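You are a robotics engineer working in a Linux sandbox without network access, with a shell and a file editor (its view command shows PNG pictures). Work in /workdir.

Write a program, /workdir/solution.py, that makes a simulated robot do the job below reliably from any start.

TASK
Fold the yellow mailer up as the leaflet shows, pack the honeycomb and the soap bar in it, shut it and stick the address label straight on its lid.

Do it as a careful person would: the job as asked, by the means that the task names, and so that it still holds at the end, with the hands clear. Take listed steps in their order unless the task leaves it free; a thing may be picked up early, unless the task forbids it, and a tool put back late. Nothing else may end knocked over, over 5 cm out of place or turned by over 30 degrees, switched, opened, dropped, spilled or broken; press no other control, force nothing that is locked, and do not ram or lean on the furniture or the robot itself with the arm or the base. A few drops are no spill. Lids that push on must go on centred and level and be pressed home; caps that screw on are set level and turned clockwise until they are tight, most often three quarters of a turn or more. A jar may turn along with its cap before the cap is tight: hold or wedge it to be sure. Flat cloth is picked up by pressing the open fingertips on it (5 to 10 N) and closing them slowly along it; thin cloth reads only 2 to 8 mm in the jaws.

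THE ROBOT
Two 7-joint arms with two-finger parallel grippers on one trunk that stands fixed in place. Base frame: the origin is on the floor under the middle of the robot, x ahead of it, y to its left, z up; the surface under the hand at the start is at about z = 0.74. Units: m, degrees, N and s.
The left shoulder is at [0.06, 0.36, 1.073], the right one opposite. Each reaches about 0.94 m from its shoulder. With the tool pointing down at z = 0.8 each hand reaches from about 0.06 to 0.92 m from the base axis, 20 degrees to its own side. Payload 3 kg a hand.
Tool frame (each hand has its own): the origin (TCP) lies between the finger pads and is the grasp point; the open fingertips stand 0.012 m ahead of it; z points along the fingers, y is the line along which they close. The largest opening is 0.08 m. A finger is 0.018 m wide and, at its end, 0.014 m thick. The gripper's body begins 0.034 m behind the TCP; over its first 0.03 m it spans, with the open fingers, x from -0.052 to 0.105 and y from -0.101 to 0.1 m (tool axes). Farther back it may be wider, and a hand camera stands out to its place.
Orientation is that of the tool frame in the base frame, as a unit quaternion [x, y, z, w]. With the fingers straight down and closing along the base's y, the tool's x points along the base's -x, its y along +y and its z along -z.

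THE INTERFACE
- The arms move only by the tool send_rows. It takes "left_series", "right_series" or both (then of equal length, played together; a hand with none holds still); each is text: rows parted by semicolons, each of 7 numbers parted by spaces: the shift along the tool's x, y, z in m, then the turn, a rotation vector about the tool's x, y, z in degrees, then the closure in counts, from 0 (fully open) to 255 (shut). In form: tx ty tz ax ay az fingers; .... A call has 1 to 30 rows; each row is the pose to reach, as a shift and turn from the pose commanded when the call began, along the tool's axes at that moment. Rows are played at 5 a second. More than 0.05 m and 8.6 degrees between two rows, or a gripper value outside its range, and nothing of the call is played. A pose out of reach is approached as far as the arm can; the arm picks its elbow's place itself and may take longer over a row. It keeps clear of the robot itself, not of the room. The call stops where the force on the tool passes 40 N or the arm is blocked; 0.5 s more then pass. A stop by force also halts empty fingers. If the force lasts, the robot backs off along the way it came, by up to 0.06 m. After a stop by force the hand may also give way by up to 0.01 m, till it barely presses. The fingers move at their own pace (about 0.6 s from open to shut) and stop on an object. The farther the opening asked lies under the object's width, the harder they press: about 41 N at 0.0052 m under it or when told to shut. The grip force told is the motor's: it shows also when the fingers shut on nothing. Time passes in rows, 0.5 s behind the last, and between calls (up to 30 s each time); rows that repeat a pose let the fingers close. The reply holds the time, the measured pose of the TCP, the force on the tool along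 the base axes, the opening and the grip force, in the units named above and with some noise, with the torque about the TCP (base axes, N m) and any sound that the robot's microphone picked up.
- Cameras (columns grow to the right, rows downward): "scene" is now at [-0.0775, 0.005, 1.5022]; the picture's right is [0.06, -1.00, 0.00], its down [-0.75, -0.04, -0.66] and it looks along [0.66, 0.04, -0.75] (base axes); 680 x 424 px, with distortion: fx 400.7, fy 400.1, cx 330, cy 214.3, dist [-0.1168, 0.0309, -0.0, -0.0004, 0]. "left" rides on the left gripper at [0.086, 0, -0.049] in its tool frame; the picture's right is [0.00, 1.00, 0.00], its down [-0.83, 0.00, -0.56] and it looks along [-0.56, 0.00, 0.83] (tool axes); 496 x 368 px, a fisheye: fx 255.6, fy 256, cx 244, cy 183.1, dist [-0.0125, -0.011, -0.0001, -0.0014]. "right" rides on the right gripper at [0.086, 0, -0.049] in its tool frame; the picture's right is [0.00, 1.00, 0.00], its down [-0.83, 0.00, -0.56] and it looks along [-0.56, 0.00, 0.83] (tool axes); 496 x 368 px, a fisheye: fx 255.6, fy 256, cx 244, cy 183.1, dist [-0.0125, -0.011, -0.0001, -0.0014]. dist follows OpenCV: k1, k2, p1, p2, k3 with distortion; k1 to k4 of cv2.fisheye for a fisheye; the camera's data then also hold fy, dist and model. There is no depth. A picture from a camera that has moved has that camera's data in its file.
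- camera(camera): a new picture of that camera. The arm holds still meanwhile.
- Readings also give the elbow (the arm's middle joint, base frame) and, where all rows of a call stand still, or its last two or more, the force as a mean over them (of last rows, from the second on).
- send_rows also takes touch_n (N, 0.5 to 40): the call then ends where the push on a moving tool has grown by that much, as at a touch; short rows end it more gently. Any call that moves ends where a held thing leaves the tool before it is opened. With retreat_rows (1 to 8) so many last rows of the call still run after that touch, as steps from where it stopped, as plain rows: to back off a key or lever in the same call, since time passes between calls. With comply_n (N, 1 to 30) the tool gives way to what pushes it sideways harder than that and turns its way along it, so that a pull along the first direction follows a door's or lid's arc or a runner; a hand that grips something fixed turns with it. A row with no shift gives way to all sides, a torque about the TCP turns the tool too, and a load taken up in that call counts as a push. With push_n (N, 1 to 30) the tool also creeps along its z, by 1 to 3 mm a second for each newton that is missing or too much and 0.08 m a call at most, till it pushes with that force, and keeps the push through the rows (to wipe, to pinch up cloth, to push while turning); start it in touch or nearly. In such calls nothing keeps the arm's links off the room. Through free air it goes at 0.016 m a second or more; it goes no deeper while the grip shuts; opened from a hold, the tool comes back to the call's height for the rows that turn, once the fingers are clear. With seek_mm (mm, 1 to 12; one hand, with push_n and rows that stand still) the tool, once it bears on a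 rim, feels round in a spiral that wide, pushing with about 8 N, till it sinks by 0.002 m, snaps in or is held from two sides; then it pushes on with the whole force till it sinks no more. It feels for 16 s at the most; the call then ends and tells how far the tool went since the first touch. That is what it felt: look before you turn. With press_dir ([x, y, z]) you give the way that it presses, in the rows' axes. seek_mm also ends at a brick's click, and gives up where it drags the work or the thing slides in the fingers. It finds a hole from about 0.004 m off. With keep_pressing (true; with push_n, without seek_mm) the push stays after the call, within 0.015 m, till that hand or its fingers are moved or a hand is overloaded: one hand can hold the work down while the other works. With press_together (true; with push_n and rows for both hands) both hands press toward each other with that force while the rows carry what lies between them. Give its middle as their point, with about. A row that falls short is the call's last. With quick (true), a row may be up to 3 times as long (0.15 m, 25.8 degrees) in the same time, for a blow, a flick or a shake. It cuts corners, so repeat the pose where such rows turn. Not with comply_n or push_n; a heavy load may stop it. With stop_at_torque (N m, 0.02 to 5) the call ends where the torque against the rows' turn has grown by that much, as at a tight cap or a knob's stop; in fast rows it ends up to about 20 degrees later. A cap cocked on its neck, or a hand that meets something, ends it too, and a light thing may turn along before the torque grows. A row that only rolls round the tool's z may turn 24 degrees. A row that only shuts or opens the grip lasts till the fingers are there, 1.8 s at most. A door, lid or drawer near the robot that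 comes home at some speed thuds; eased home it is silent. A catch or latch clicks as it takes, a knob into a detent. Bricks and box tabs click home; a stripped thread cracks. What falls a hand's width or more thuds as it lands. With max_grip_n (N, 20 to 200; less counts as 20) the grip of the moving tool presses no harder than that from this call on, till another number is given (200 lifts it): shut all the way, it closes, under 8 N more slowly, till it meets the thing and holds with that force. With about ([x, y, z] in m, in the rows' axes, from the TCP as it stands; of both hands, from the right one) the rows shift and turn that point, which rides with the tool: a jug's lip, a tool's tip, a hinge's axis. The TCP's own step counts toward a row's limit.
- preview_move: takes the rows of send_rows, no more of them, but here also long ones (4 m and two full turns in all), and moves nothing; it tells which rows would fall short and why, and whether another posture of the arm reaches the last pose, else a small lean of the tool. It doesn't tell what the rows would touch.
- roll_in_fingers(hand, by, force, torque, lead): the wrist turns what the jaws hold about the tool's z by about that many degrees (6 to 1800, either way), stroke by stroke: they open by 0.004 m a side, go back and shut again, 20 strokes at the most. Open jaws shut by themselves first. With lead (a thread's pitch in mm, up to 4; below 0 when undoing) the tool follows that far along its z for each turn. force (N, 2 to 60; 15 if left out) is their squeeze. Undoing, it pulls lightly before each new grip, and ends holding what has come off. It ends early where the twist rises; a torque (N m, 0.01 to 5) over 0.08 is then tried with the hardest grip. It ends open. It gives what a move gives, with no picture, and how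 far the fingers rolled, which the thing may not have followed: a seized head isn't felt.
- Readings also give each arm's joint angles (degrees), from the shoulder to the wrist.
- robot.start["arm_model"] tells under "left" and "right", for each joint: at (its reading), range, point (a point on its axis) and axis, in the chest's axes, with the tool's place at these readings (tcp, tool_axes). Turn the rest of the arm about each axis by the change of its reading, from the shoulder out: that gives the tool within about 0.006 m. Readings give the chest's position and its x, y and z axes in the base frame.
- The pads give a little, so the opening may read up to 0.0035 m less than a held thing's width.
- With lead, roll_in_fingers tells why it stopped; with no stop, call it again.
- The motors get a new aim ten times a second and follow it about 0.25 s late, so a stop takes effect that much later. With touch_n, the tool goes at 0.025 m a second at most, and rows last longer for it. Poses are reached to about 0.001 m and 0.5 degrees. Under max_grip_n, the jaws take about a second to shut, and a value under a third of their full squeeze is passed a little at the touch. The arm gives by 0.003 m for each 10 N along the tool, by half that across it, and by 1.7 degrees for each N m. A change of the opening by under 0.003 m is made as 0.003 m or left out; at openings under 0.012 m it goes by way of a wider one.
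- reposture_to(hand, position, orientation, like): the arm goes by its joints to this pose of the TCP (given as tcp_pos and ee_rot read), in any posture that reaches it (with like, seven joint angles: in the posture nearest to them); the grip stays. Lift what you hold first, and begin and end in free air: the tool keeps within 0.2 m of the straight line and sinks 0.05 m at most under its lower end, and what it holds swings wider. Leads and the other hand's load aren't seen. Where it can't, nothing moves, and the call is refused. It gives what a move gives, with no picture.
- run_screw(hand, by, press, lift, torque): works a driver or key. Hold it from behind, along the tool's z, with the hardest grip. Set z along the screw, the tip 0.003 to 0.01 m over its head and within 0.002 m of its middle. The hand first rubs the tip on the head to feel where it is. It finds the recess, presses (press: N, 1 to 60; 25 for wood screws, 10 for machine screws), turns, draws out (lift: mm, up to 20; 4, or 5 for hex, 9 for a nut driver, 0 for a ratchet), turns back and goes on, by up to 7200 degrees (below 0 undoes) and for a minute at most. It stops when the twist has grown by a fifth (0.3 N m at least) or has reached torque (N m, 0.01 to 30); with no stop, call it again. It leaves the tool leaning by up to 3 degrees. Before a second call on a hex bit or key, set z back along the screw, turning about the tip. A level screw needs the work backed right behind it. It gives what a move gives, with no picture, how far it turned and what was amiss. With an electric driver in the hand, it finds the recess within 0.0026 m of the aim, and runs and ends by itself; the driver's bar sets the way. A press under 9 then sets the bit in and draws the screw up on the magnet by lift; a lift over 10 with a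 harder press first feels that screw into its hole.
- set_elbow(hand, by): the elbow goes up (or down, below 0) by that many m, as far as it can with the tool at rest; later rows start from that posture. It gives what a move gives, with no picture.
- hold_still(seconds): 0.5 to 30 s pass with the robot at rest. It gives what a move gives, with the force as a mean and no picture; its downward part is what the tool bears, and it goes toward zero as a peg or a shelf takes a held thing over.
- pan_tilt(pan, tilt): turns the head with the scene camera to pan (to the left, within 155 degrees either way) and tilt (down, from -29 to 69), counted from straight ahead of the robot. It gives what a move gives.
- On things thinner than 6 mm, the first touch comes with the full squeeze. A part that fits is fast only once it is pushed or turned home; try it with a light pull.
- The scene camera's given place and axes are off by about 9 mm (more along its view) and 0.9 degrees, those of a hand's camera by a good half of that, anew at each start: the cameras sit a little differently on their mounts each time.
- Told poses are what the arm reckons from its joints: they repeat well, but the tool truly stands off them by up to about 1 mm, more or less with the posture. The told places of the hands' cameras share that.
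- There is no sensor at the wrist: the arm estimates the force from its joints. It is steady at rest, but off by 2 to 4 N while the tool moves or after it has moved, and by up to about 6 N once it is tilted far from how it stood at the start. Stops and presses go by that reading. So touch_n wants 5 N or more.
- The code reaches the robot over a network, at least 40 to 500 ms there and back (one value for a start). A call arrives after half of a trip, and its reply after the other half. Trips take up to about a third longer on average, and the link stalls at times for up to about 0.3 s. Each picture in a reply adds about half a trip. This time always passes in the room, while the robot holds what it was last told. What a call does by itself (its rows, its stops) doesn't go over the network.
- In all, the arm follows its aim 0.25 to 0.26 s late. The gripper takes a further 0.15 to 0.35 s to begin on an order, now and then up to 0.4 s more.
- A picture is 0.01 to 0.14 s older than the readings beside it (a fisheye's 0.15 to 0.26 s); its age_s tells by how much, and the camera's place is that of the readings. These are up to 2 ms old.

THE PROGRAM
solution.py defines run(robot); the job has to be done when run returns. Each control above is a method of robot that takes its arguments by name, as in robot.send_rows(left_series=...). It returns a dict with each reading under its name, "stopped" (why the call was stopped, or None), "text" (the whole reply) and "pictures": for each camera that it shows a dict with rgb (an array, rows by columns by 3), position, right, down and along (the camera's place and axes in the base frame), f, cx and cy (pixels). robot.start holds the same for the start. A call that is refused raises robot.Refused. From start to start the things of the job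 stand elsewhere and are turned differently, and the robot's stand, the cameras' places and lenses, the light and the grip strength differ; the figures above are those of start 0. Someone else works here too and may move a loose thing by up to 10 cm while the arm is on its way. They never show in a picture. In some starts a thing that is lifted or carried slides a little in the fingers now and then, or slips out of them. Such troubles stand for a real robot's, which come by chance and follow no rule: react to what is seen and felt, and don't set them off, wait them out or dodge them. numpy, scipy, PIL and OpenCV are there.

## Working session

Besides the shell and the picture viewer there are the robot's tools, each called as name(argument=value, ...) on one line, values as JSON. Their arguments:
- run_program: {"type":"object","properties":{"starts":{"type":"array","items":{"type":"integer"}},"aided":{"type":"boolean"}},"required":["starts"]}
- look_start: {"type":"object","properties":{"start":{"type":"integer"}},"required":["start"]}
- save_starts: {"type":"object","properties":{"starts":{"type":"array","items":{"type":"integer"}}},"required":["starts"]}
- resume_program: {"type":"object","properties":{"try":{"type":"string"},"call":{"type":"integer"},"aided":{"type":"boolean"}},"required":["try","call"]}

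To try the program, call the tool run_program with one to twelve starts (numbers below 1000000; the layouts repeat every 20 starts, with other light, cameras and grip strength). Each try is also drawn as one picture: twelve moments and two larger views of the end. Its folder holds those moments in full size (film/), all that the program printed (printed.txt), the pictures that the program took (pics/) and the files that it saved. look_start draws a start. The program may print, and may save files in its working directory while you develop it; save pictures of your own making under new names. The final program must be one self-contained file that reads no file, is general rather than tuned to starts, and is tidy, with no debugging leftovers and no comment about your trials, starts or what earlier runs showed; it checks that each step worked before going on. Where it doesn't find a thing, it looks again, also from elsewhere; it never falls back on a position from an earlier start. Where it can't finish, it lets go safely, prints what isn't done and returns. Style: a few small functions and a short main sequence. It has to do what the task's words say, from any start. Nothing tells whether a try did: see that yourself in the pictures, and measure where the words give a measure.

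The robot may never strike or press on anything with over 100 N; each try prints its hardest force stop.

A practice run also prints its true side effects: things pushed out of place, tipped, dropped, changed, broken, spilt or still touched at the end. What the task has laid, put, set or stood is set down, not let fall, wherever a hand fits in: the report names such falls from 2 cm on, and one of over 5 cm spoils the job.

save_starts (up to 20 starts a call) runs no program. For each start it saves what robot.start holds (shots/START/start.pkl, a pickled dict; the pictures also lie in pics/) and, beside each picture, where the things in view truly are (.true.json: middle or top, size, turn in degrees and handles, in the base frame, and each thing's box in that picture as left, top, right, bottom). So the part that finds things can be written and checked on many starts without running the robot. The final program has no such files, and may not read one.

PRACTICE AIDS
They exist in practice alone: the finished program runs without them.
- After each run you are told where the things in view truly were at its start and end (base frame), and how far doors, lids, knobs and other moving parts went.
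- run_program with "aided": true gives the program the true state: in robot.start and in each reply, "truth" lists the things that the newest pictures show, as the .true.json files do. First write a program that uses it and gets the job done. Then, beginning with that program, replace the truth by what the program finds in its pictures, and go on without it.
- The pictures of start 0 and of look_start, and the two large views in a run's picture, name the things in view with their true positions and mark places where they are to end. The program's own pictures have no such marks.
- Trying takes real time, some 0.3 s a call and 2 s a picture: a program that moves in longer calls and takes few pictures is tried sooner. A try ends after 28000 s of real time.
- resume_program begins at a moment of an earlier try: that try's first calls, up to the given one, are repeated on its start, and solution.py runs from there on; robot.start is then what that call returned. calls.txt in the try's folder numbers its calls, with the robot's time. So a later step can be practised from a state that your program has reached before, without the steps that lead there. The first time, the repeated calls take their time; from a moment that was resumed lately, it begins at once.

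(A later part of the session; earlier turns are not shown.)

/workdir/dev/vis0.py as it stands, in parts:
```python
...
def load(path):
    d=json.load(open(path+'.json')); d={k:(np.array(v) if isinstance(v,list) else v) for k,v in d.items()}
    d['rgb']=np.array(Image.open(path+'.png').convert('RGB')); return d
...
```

View /workdir/start0/pics/000_scene.png

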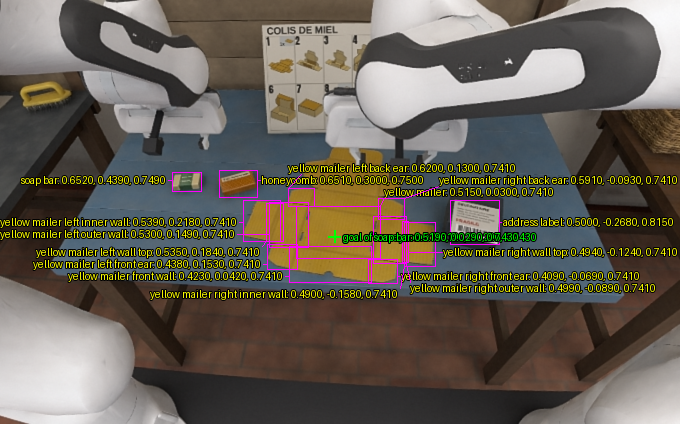

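```bash
cd /workdir && cat dev/t1.py dev/t2.py dev/mont.py; ls runs | tail -5; ls shots/0 shots/0/pics; cat shots/0/pics/*scene*.true.json | head -c 2500; nproc; free -g
```

```text
exec(open('/workdir/src/a_base.py').read()); exec(open('/workdir/src/b_sight.py').read())
import pickle,json,glob,time,sys
def paint(v,solids=None,k=3):
    im=np.zeros(v.x.shape+(3,),np.uint8)
    for m,c in ((v.dark,(70,70,70)),(v.table,(160,90,40)),(v.white,(255,255,255)),(v.card,(0,220,220)),(v.orange,(0,90,255)),(v.green,(0,255,0))): im[m]=c
    if solids is not None:
        s=v.shadow(solids); im[s&(distance_to(~s)<=k*.6)]=(255,0,255)
    return cv2.resize(im,None,fx=1/k,fy=1/k,interpolation=cv2.INTER_AREA).transpose(1,0,2)[::-1,::-1].copy()
def grid(I,cols,path='/tmp/m.png'):
    I=list(I)
    while len(I)%cols: I.append(np.zeros_like(I[0]))
    cv2.imwrite(path,np.vstack([np.hstack(I[i:i+cols]) for i in range(0,len(I),cols)]))
if __name__=='__main__':
    I=[]
    for i in range(20):
        st=pickle.load(open('shots/%d/start.pkl'%i,'rb')); T={t['name']:t for t in json.load(open(glob.glob('shots/%d/pics/*scene*.true.json'%i)[0]))['things']}
        t0=time.time(); v=View(st['pictures']['scene'],Pose(),(600,50),550)
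        o=Outline(v,v.card,v.table); x,sh=locate(o,lambda:mailer({}),(600,50,0),range(0,360,10))
        m=T['yellow mailer']; print(i,np.round(x[:2]-np.array(m['centre'][:2])*1000,1),round(wrap(x[2]-m['yaw']),1),round(sh,2),round(time.time()-t0,1))
        I.append(paint(v,[on_table(*x).points(s) for s in mailer({})],3.6))
    grid(I,5)
__name__='x'; exec(open('/workdir/dev/t1.py').read())
I=[]
for f in sorted(glob.glob('runs/073*/survey.pkl')):
    D=pickle.load(open(f,'rb')); T={t['name']:t for t in D['scene'][1]}; m=T['yellow mailer']
    mid=on_table(m['centre'][0]*1000,m['centre'][1]*1000,m['yaw']).points((0,60,0))[:2]
    t0=time.time(); keys=['left0','left1','left2','right0','right1','right2','scene']
    views=[(k.rstrip('012'),View(D[k][0],Pose(),mid,340)) for k in keys]
    M,x,E=camera_mounts(views,mid)
    piv=(np.array(T['yellow mailer left outer wall']['pivot'])+T['yellow mailer right outer wall']['pivot'])/2 if 'yellow mailer left outer wall' in T and 'yellow mailer right outer wall' in T else 0
    print(f,np.round(x[:2]-np.array(m['centre'][:2])*1000,1),round(wrap(x[2]-m['yaw']),2),np.round(x[3:],1).reshape(3,6).tolist(),[(len(e),round(float(np.median(abs(e))),2),round(float(np.median(e)),2)) for e in E],round(time.time()-t0,1))
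    pickle.dump({k:(v.p,v.R) for k,v in M.items()},open(f.replace('survey','mounts'),'wb'))
    for k in ('left0','left2','right1','scene'):
        v=View(D[k][0],M[k.rstrip('012')],mid,340); I.append(paint(v,[on_table(*x[:3]).points(s) for s in mailer({})],2))
grid(I,4)
I=[]
for f,edge in zip(sorted(glob.glob('runs/073*/survey.pkl')),(378,366,190)):
    D=pickle.load(open(f,'rb')); M={k:Pose(*v) for k,v in pickle.load(open(f.replace('survey','mounts'),'rb')).items()}; T={t['name']:t for t in D['scene'][1]}
    for n in ('honeycomb','soap bar','address label'):
        c=np.array(T[n]['centre'][:2])*1000; s=n
        for cam,k in (('scene','scene'),('right' if n[0]=='a' else 'left',n)):
            v=View(D[k][0],M[cam],c+(20,-15),170,75 if n[0]=='a' else 15)
            P,sh=find_label(v) if n[0]=='a' else find_good(v,n,c,edge)
            s+=' | %s %.1f %.2f'%(np.round(P.p[:2]-c,1),wrap(P.yaw-T[n]['yaw'],180),sh)
            I.append(paint(v,[P.points(x) for x in block((100,100,.1) if n[0]=='a' else GOODS[n])],1.5))
        print(s)
grid(I,6,'/tmp/m2.png')
import sys,glob,cv2,numpy as np
d=sys.argv[1]; pat=sys.argv[2] if len(sys.argv)>2 else '*'; cols=int(sys.argv[3]) if len(sys.argv)>3 else 3
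F=sorted(glob.glob('runs/%s*/pics/%s.png'%(d,pat)))
if len(sys.argv)>4: F=[F[int(i)] for i in sys.argv[4].split(',')]
I=[cv2.resize(cv2.imread(f),(496,368)) for f in F]
for i,f in zip(I,F): cv2.putText(i,f.split('/')[-1],(5,15),0,.5,(0,0,255),1)
while len(I)%cols: I.append(np.zeros_like(I[0]))
cv2.imwrite('/tmp/m.png',np.vstack([np.hstack(I[i:i+cols]) for i in range(0,len(I),cols)]))
072_start14
072_start3
073_start14
073_start17
073_start3
shots/0:
pics
start.pkl

shots/0/pics:
000_left.json
000_left.png
000_left.true.json
000_right.json
000_right.png
000_right.true.json
000_scene.json
000_scene.png
000_scene.true.json
{"time_s": 0.0, "things": [{"name": "yellow mailer", "centre": [0.515, 0.03, 0.741], "size": [0.176, 0.123, 0.003], "yaw": -97.0, "tilt": 0, "foot_top_z": [0.74, 0.743], "box": [296, 206, 380, 258]}, {"name": "honeycomb", "centre": [0.651, 0.3, 0.75], "size": [0.088, 0.055, 0.021], "yaw": 115.0, "tilt": 0, "foot_top_z": [0.74, 0.761], "box": [219, 170, 257, 197]}, {"name": "yellow mailer inside", "top": [0.519, 0.029, 0.743], "size": [0.132, 0.096], "yaw": -97.0}, {"name": "soap bar", "centre": [0.652, 0.439, 0.749], "size": [0.07, 0.045, 0.018], "yaw": 99.0, "tilt": 0, "foot_top_z": [0.74, 0.758], "box": [172, 172, 201, 191]}, {"name": "address label", "centre": [0.5, -0.268, 0.815], "size": [0.1, 0.1, 0.0], "yaw": -104.0, "tilt": 0, "foot_top_z": [0.814, 0.816], "box": [450, 200, 499, 244]}, {"name": "yellow mailer left inner wall", "centre": [0.539, 0.218, 0.741], "handles": [[0.542, 0.241, 0.741]], "moves": "turns", "axis": [0.99, -0.13, 0.0], "pivot": [0.535, 0.187, 0.741], "now": 0.0, "shut_open": [90.0, 0.0], "box": [243, 200, 280, 241]}, {"name": "yellow mailer left wall top", "centre": [0.535, 0.184, 0.741], "moves": "turns", "axis": [0.99, -0.13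, 0.0], "pivot": [0.534, 0.18, 0.741], "now": 0.0, "shut_open": [90.0, 0.0], "box": [266, 203, 283, 241]}, {"name": "yellow mailer left outer wall", "centre": [0.53, 0.149, 0.741], "moves": "turns", "axis": [0.99, -0.13, 0.0], "pivot": [0.526, 0.118, 0.741], "now": 0.0, "shut_open": [90.0, 0.0], "box": [269, 202, 308, 247]}, {"name": "yellow mailer right front ear", "centre": [0.409, -0.069, 0.741], "handles": [[0.41, -0.092, 0.741]], "moves": "turns", "axis": [-0.99, 0.13, 0.0], "pivot": [0.411, -0.042, 0.741], "now": -0.0, "shut_open": [90.0, 0.0], "box": [368, 259, 397, 283]}, {"name": "yellow mailer left front ear", "centre": [0.438, 0.153, 0.741], "handles": [[0.445, 0.175, 0.741]], "moves": "turns", "axis": [0.99, -0.13, 0.0], "pivot": [0.433, 0.126, 0.741], "now": -0.0, "shut_open": [90.0, 0.0], "box": [267, 244, 297, 269]}, {"name": "yellow mailer right outer wall", "centre": [0.499, -0.089, 0.741], "moves": "turns", "axis": [-0.99, 0.13, 0.0], "pivot": [0.503, -0.058, 0.741], "now": 0.0, "shut_open": [90.0, 0.0], "box": [373, 216, 406, 263]}, {"name": "yellow mailer front wall", "centre": [0.423, 0.042, 0.741], "moves": "turns", "axis": [0.13, 0.99, 0.0], "pivot": [0.454, 0.038, 0.741], "now": 0.0, "shut_open": [90.0, 0.0], "box": [289, 246, 371, 282]}, {"name": "yellow mailer left back ear", "cen2
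               total        used        free      shared  buff/cache   available
Mem:               3           0           3           0           0           3
Swap:              0           0           0
```

```bash
cd /workdir && cat > dev/t3.py <<'E'
import json,glob,numpy as np
for i in range(20):
    T={}
    for f in glob.glob('shots/%d/pics/*.true.json'%i):
        T.update({t['name']:t for t in json.load(open(f))['things']})
    print(i,*['%s %d,%d,%d'%(n[:1] if n[0]!='y' else 'M',T[n]['centre'][0]*1000,T[n]['centre'][1]*1000,T[n]['yaw']) for n in ('yellow mailer','honeycomb','soap bar','address label') if n in T], [ (n,T[n].get('centre')) for n in T if 'mailer' not in n and n not in ('honeycomb','soap bar','address label')])
E
python3 dev/t3.py; python3 - <<'E'
import pickle
s=pickle.load(open('/workdir/shots/0/start.pkl','rb')); print(s.keys()); print(s['arm_model']['right'])
E
sed -n 1,200p dev/kin.py | head -c 3500
```

```text
0 M 515,30,-97 h 651,300,115 s 652,439,99 a 500,-268,-104 []
1 M 741,43,73 h 585,310,-69 s 689,407,11 a 682,-403,-54 []
2 M 698,131,135 h 689,368,147 s 819,354,134 a 599,-350,-78 [('label feeder', [0.631, -0.343, 0.777])]
3 M 463,6,155 h 333,350,-176 s 503,334,92 a 457,-348,-68 [('label feeder', [0.488, -0.335, 0.777])]
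4 M 387,111,-99 h 476,368,85 s 551,244,-99 a 507,-296,-73 [('label feeder', [0.538, -0.286, 0.777])]
5 M 534,-58,-136 h 755,262,-26 s 651,218,66 a 639,-449,-69 [('label feeder', [0.67, -0.437, 0.777])]
6 M 392,85,-111 h 376,402,-145 s 630,426,-105 a 326,-258,-63 []
7 M 574,-31,-53 h 418,189,9 s 430,292,153 a 557,-382,-109 [('label feeder', [0.588, -0.393, 0.777])]
8 M 436,30,4 h 359,374,87 s 613,251,-25 a 349,-254,-120 [('label feeder', [0.378, -0.271, 0.777])]
9 M 506,64,-55 h 423,467,50 s 630,487,77 a 436,-268,-119 [('label feeder', [0.465, -0.284, 0.777])]
10 M 437,51,-116 h 453,411,119 s 674,251,-31 a 512,-283,-69 [('label feeder', [0.543, -0.271, 0.777])]
11 M 507,92,-42 h 316,401,178 s 449,346,-120 a 332,-375,-108 []
12 M 579,99,-150 h 410,276,-122 s 628,353,44 a 474,-296,-65 [('label feeder', [0.504, -0.282, 0.777])]
13 M 736,-34,78 h 812,340,-55 s 553,220,-135 a 493,-393,-73 [('label feeder', [0.524, -0.383, 0.777])]
14 M 630,47,92 h 510,216,-154 s 847,173,-131 a 473,-295,-98 [('label feeder', [0.506, -0.299, 0.777])]
15 M 547,21,46 h 574,313,70 s 447,342,77 a 531,-333,-59 [('label feeder', [0.56, -0.316, 0.777])]
16 M 399,-82,-111 h 327,207,-165 s 456,338,55 a 454,-393,-84 [('label feeder', [0.487, -0.389, 0.777])]
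17 M 504,-29,38 h 569,301,-143 s 764,279,89 a 499,-347,-58 [('label feeder', [0.527, -0.329, 0.777])]
18 M 451,48,-178 h 433,370,-77 s 575,395,-177 a 498,-377,-100 []
19 M 478,-92,5 h 428,278,30 s 546,263,-146 a 481,-283,-129 [('label feeder', [0.507, -0.304, 0.777])]
dict_keys(['stopped', 'text', 't', 'left_tcp_pos', 'left_ee_rot', 'left_contact_force', 'left_moment', 'left_opening', 'left_finger_force', 'left_joint angles', 'left_elbow', 'right_tcp_pos', 'right_ee_rot', 'right_contact_force', 'right_moment', 'right_opening', 'right_finger_force', 'right_joint angles', 'right_elbow', 'chest position', 'chest axes', 'head pan, tilt', 'pictures', 'arm_model'])
{'at': [31.18, -14.49, 9.63, 135.48, 2.85, 58.85, 39.07], 'range': [[-164.0, 164.0], [-99.0, 99.0], [-164.0, 164.0], [6.0, 174.0], [-164.0, 164.0], [-33.0, 179.0], [-209.0, 119.0]], 'point': [[0.06, -0.36, 0.0], [0.06, -0.36, 0.0], [-0.0076, -0.4009, 0.3059], [0.0526, -0.3484, 0.3263], [0.3383, -0.1113, 0.1981], [0.3383, -0.1113, 0.1981], [0.4066, -0.0558, 0.0911]], 'axis': [[0.0, 0.0, 1.0], [-0.5178, 0.8555, 0.0], [-0.214, -0.1296, 0.9682], [-0.649, 0.7596, -0.0418], [0.6645, 0.5392, -0.5174], [-0.6298, 0.7768, 0.0007], [-0.0006, 0.0005, -1.0]], 'slides': [False, False, False, False, False, False, False], 'tcp': [0.4066, -0.0558, -0.0089], 'tool_axes': [[-1.0, 0.0006, 0.0006], [0.0006, 1.0, 0.0005], [-0.0006, 0.0005, -1.0]]}
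exec(open('/workdir/dev/geo.py').read()); exec(open('/workdir/dev/lib2.py').read()); exec(open('/workdir/dev/lib3.py').read())
LO=np.array([r[0] for r in AM['left']['range']]); HI=np.array([r[1] for r in AM['left']['range']])
def rodr(a,t):
    K=np.array([[0,-a[2],a[1]],[a[2],0,-a[0]],[-a[1],a[0],0]]); return np.eye(3)+np.sin(t)*K+(1-np.cos(t))*K@K
ARR={h:[np.array(AM[h][k],float) for k in ('at','point','axis','tcp','tool_axes')] for h in AM if h in('left','right')}
def fk(h,q):
    at_,P,A,tcp,TA=ARR[h]; R=np.eye(3); t=np.zeros(3); T=[]
    for i in range(7):
        ax=R@A[i]; ax=ax/np.linalg.norm(ax); pt=R@P[i]+t; Q=rodr(ax,np.radians(q[i]-at_[i])); R=Q@R; t=Q@(t-pt)+pt; T.append((pt+CH,ax))
    return R@tcp+t+CH,R@TA.T,T
def step_to(h,q,p,R,sw=None,n=30):
    q=np.array(q,float)
    for _ in range(n):
        a,A,T=fk(h,q); e=np.r_[p-a,Rot.from_matrix(R@A.T).as_rotvec()*0.3]
        J=np.array([np.r_[np.cross(ax,a-pt),ax*0.3] for pt,ax in T]).T
        if sw is not None:
            s0=swivel(h,T); g=[(swivel(h,fk(h,q+d*0.1)[2])-s0)/0.1 for d in np.eye(7)]
            J=np.vstack([J,np.array(g)*0.1]); e=np.r_[e,np.radians(sw-s0)*0.1]
        if np.linalg.norm(e)<2e-4: break
        d=np.degrees(J.T@np.linalg.solve(J@J.T+1e-5*np.eye(len(e)),e)); q=np.clip(q+d*min(1,20/np.abs(d).max()),LO,HI)
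    return q,np.linalg.norm(e[:6])*1000
def track(h,q,path):
    out=[]; a,A,_=fk(h,q)
    for w in path:
        p,R=w[:2]; rv=Rot.from_matrix(R@A.T).as_rotvec(); n=int(max(np.linalg.norm(p-a)/0.015,np.linalg.norm(rv)/0.08))+1
        for i in range(1,n+1):
            q,e=step_to(h,q,a+(p-a)*i/n,Rot.from_rotvec(rv*i/n).as_matrix()@A,n=8); out.append(np.r_[q,e])
        a,A=p,R
    return np.array(out)
def seed(h,p,R,sw):
    best=None
    for q0 in ([-30,50,60,125,-50,60,-50],[-100,54,106,140,-54,72,-55],[0,0,0,130,0,60,-90],[0,0,0,130,0,60,40]):
        q,e=step_to(h,q0,p,R,sw,60); e+=abs(swivel(h,fk(h,q)[2])-sw)+(50 if q[5]<0 else 0)
        if best is None or e<best[1]: best=(q,e)
        if e<2: break
    return best
def study(name,h,path,sws=(-20,0,20,40,60,75,90)):
    s='%-14s'%name
    for sw in sws:
        q,e=seed(h,*path[0][:2],sw)
        if e>5: s+=' | %3d: ---------- '%sw; continue
        Q=track(h,q,path); m=np.minimum(Q[:,:7]-LO,HI-Q[:,:7]).min(0); m[5]=99
        s+=' | %3d: %3.0f j%d%3.0f%s>%3.0f'%(sw,Q[:,5].min(),m.argmin()+1,m.min(),'!' if Q[:,7].max()>2 else ' ',swivel(h,fk(h,Q[-1,:7])[2]))
    print(s)
```

```bash
cd /workdir && cat dev/geo.py | head -c 7000
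```

```text
"""offline clearance model; lengths mm, box frame"""
import pickle, numpy as np, cv2
from scipy.spatial import cKDTree
from scipy.optimize import least_squares
exec(open('/workdir/dev/lib0.py').read()); exec(open('/workdir/dev/lib1.py').read())
AM=pickle.load(open('/workdir/shots/0/start.pkl','rb'))['arm_model']
CH=np.array([0,0,1.073])
def joints(h):
    m=AM[h]; return [{k:m[k][i] for k in ('at','range','point','axis')} for i in range(7)]
def fk(h,q):
    R=np.eye(3); t=np.zeros(3); T=[]
    for j,a in zip(joints(h),q):
        ax=R@np.array(j['axis']); pt=R@np.array(j['point'])+t
        Q=rot(ax,a-j['at']); R=Q@R; t=Q@(t-pt)+pt; T.append((pt+CH,ax))
    m=AM[h]; return R@np.array(m['tcp'])+t+CH, R@np.array(m['tool_axes']).T, T
SW={'left':42,'right':48}
def swivel(h,T):
    S=T[1][0].copy(); S=T[0][0]+T[0][1]*((T[1][0]-T[0][0])@T[0][1])
    t=np.linalg.lstsq(np.c_[T[4][1],-T[5][1]],T[5][0]-T[4][0],rcond=None)[0]; W=T[4][0]+T[4][1]*t[0]
    d=unit(W-S); n=T[3][1]; out=unit(np.cross([0,0,1],d))*(1 if h=='left' else -1); up=unit(np.array([0,0,1])-d*d[2])
    e=unit(np.cross(n,d)); e=e*np.sign(e@(T[3][0]-S-n*(n@(T[3][0]-S))))
    return np.degrees(np.arctan2(e@out,e@up))
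def ik(h,p,R,q0=None):
    J=joints(h); lo=np.array([j['range'][0] for j in J]); hi=np.array([j['range'][1] for j in J])
    def f(q):
        a,A,T=fk(h,q); return np.r_[(a-p)*1000,Rot.from_matrix(A@R.T).as_rotvec(degrees=True)*3,(swivel(h,T)-SW[h])*0.05]
    best=None
    for s0 in ([q0] if q0 is not None else [np.array([-30,55,60,125,-50,60,a]) for a in (-60,30,-150)]):
        s=least_squares(f,np.clip(s0,lo+4,hi-4),bounds=(lo+3,hi-3),max_nfev=60)
        if best is None or s.cost<best.cost: best=s
        if s.cost<0.01: break
    return best.x,np.linalg.norm(best.fun[:6])
def hull(lo,hi,z0,z1,d=5):
    """surface points of a frustum with rectangles lo=(x0,x1,y0,y1) at z0 and hi at z1"""
    P=[]; n=max(2,int(abs(z1-z0)/d)+1)
    for i,t in enumerate(np.linspace(0,1,n)):
        x0,x1,y0,y1=np.array(lo)*(1-t)+np.array(hi)*t
        X,Y=np.meshgrid(np.linspace(x0,x1,max(2,int(abs(x1-x0)/d)+1)),np.linspace(y0,y1,max(2,int(abs(y1-y0)/d)+1)))
        m=np.ones(X.shape,bool)
        if 0<i<n-1: m[1:-1,1:-1]=False
        P.append(np.c_[X[m],Y[m],np.full(m.sum(),z0+(z1-z0)*t)])
    return np.vstack(P)
def cyl(a,b,r,d=8):
    a,b=np.array(a,float),np.array(b,float); F=frame(b-a,np.array([.31,.57,.76])); P=[]
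    for t in np.linspace(0,1,max(2,int(np.linalg.norm(b-a)/d))):
        for rr in ([r] if 0<t<1 else np.arange(r,1,-d)):
            th=np.linspace(0,6.283,max(4,int(6.283*rr/d))); P.append(a+(b-a)*t+rr*(np.outer(np.cos(th),F[:,0])+np.outer(np.sin(th),F[:,1])))
    return np.vstack(P)
RIG={'body':hull((-18,18,-100,100),(-28,28,-100,100),-34,-100),'conn':hull((-52,-28,-14,14),(-52,-28,-14,14),-42,-80),
     'cam':np.vstack([hull((75,105,-12,12),(75,105,-12,12),-45,-80),cyl((25,0,-90),(90,0,-75),7,5)]),
     'l7':np.vstack([cyl((0,0,-100),(0,0,-160),44),cyl((0,40,-125),(0,90,-125),20)])}
def handpts(o):
    f=[hull((-9,9,s*o/2,s*(o/2+14)),(-10,10,s*o/2,s*(o/2+26)),12,-20,2) for s in (1,-1)]+[hull((-10,10,s*o/2,s*(o/2+26)),(-10,10,s*o/2,s*(o/2+26)),-20,-34,4) for s in (1,-1)]
    return dict(RIG,fin=np.vstack(f))
def armpts(B,h,pose,o):
    p,R=pose[:2]; q,err=ik(h,p,R); _,_,T=fk(h,q)
    out={k:(p*1000+v@R.T) for k,v in handpts(o).items()}
    def meet(a,b):
        s=np.linalg.lstsq(np.c_[a[1],-b[1]],b[0]-a[0],rcond=None)[0]; return (a[0]+a[1]*s[0])*1000
    W=meet(T[4],T[5]); a6=T[5][1]; a5=T[4][1]; z=R[:,2]; top=p*1000-207*z
    a6=a6*SG[h]; a5=a5*np.sign(a5@(W-T[3][0]*1000))
    out['l6']=np.vstack([cyl(W-45*a6,W+40*a6,48),cyl(top+50*z,top-75*z,44)])
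    out['l5']=np.vstack([cyl(W+40*a6,W+125*a6,48),cyl(W+90*a6,W+80*a6-150*a5,32),cyl(W+30*a6-160*a5,W-330*a5,58)])
    return {k:(v-B.o*1000)@B.R for k,v in out.items()},q,err
SG={h:-np.sign(fk(h,[0,0,0,120,0,60,0])[2][5][1][1]) for h in ('left','right')}; SG['right']*=-1
def poly(P,d=2.5):
    P=np.array(P,float); lo,hi=P.min(0),P.max(0); X,Y=np.meshgrid(np.arange(lo[0],hi[0]+.1,d),np.arange(lo[1],hi[1]+.1,d)); G=np.c_[X.ravel(),Y.ravel()]
    G=G[[cv2.pointPolygonTest(P.astype(np.float32),(float(a),float(b)),False)>=0 for a,b in G]]
    E=np.vstack([np.linspace(a,b,int(np.linalg.norm(b-a)/1.5)+2) for a,b in zip(P,np.roll(P,1,0))]); G=np.vstack([G,E])
    return np.c_[G,np.full(len(G),1.5)]
def rect(u0,u1,v0,v1): return poly([(u0,v0),(u1,v0),(u1,v1),(u0,v1)])
PAN={'base':(None,None,None,rect(-88.5,88.5,-61.5,61.5)),'F':('base',(0,-61.5),(-1,0),rect(-85,85,-123.5,-61.5)),'B':('base',(0,61.5),(1,0),rect(-85,85,61.5,124)),
     'lid':('B',(0,124),(1,0),rect(-77,77,124,244)),'tuck':('lid',(0,244),(1,0),poly([(-72,244),(72,244),(72,287),(60,299),(-60,299),(-72,287)]))}
for s,n,N in ((1,'r','R'),(-1,'l','L')):
    m=lambda P:poly([(s*a,b) for a,b in P])
    PAN[n+'fe']=('F',(s*85,0),(0,-s),m([(85,-65),(142,-65),(142,-105),(117,-119),(85,-120)]))
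    PAN[n+'be']=('B',(s*85,0),(0,-s),m([(85,65),(142,65),(142,106),(117,120),(85,121)]))
    PAN[n+'w']=('lid',(s*77,0),(0,-s),m([(77,126),(100,137),(118,157),(131,178),(131,218),(77,236)]))
    PAN[N+'o']=('base',(s*88.5,0),(0,-s),m([(88.5,-62.5),(151.5,-62.5),(151.5,62.5),(88.5,62.5)]))
    PAN[N+'t']=(N+'o',(s*151.5,0),(0,-s),m([(151.5,-59),(158.5,-59),(158.5,59),(151.5,59)]))
    PAN[N+'i']=(N+'t',(s*158.5,0),(0,-s),m([(158.5,-58.5),(219,-56),(219,56),(158.5,58.5)]))
def place(n,P,A):
    P=np.asarray(P,float)
    while PAN[n][0]:
        par,o,ax,_=PAN[n]; o=np.array([*o,1.5]); P=(P-o)@rot((*ax,0),A.get(n,0)).T+o; n=par
    return P
def card(A): return {n:place(n,PAN[n][3],A) for n in PAN}
def gap(a,b): return cKDTree(b).query(a,distance_upper_bound=60)[0].min()
SHOWQ=False
def report(tag,B,A,left=None,right=None,lim=8,alim=45):
    C=card(A) if A is not None else {}; S={}; s=tag+':'
    for h,x in (('left',left),('right',right)):
        if x is None: continue
        S[h],q,err=armpts(B,h,x[0],x[1])
        if SHOWQ: s+=' %s%s'%(h[0],str(np.round(q).astype(int).tolist()).replace(' ',''))
        if err>2: s+=' %s UNREACH %.0f q%s'%(h[0],err,np.round(q).astype(int).tolist())
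        for k,v in S[h].items():
            if v[:,2].min()<lim: s+=' %s.%s/table %.0f'%(h[0],k,v[:,2].min())
            for n,c in C.items():
                g=gap(c,v)-1.5
                if g<lim: s+=' %s.%s/%s %.0f'%(h[0],k,n,g)
    if len(S)==2:
        L=sorted((gap(a,b),k,m) for k,a in S['left'].items() for m,b in S['right'].items())
        s+=' | '+' '.join('%s-%s %.0f'%(k,m,g) for g,k,m in L[:2] if g<alim)
    print(s); return C,S
def draw(C,S,path):
    im=np.full((520,1560,3),255,np.uint8)
    for i,(ex,ey,oy) in enumerate((((1,0,0),(0,1,0),260),((1,0,0),(0,0,1),480),((0,1,0),(0,0,1),480))):
        ez=np.cross(ex,ey); P=[];K=[]
        for n,c in C.items(): P.append(c); K.append(np.tile((0,170+hash(n)%70,230),(len(c),1)))
        for h in S:
            for k,v in S[h].items(): P.append(v); K.append(np.tile((200,60,0) if h=
```

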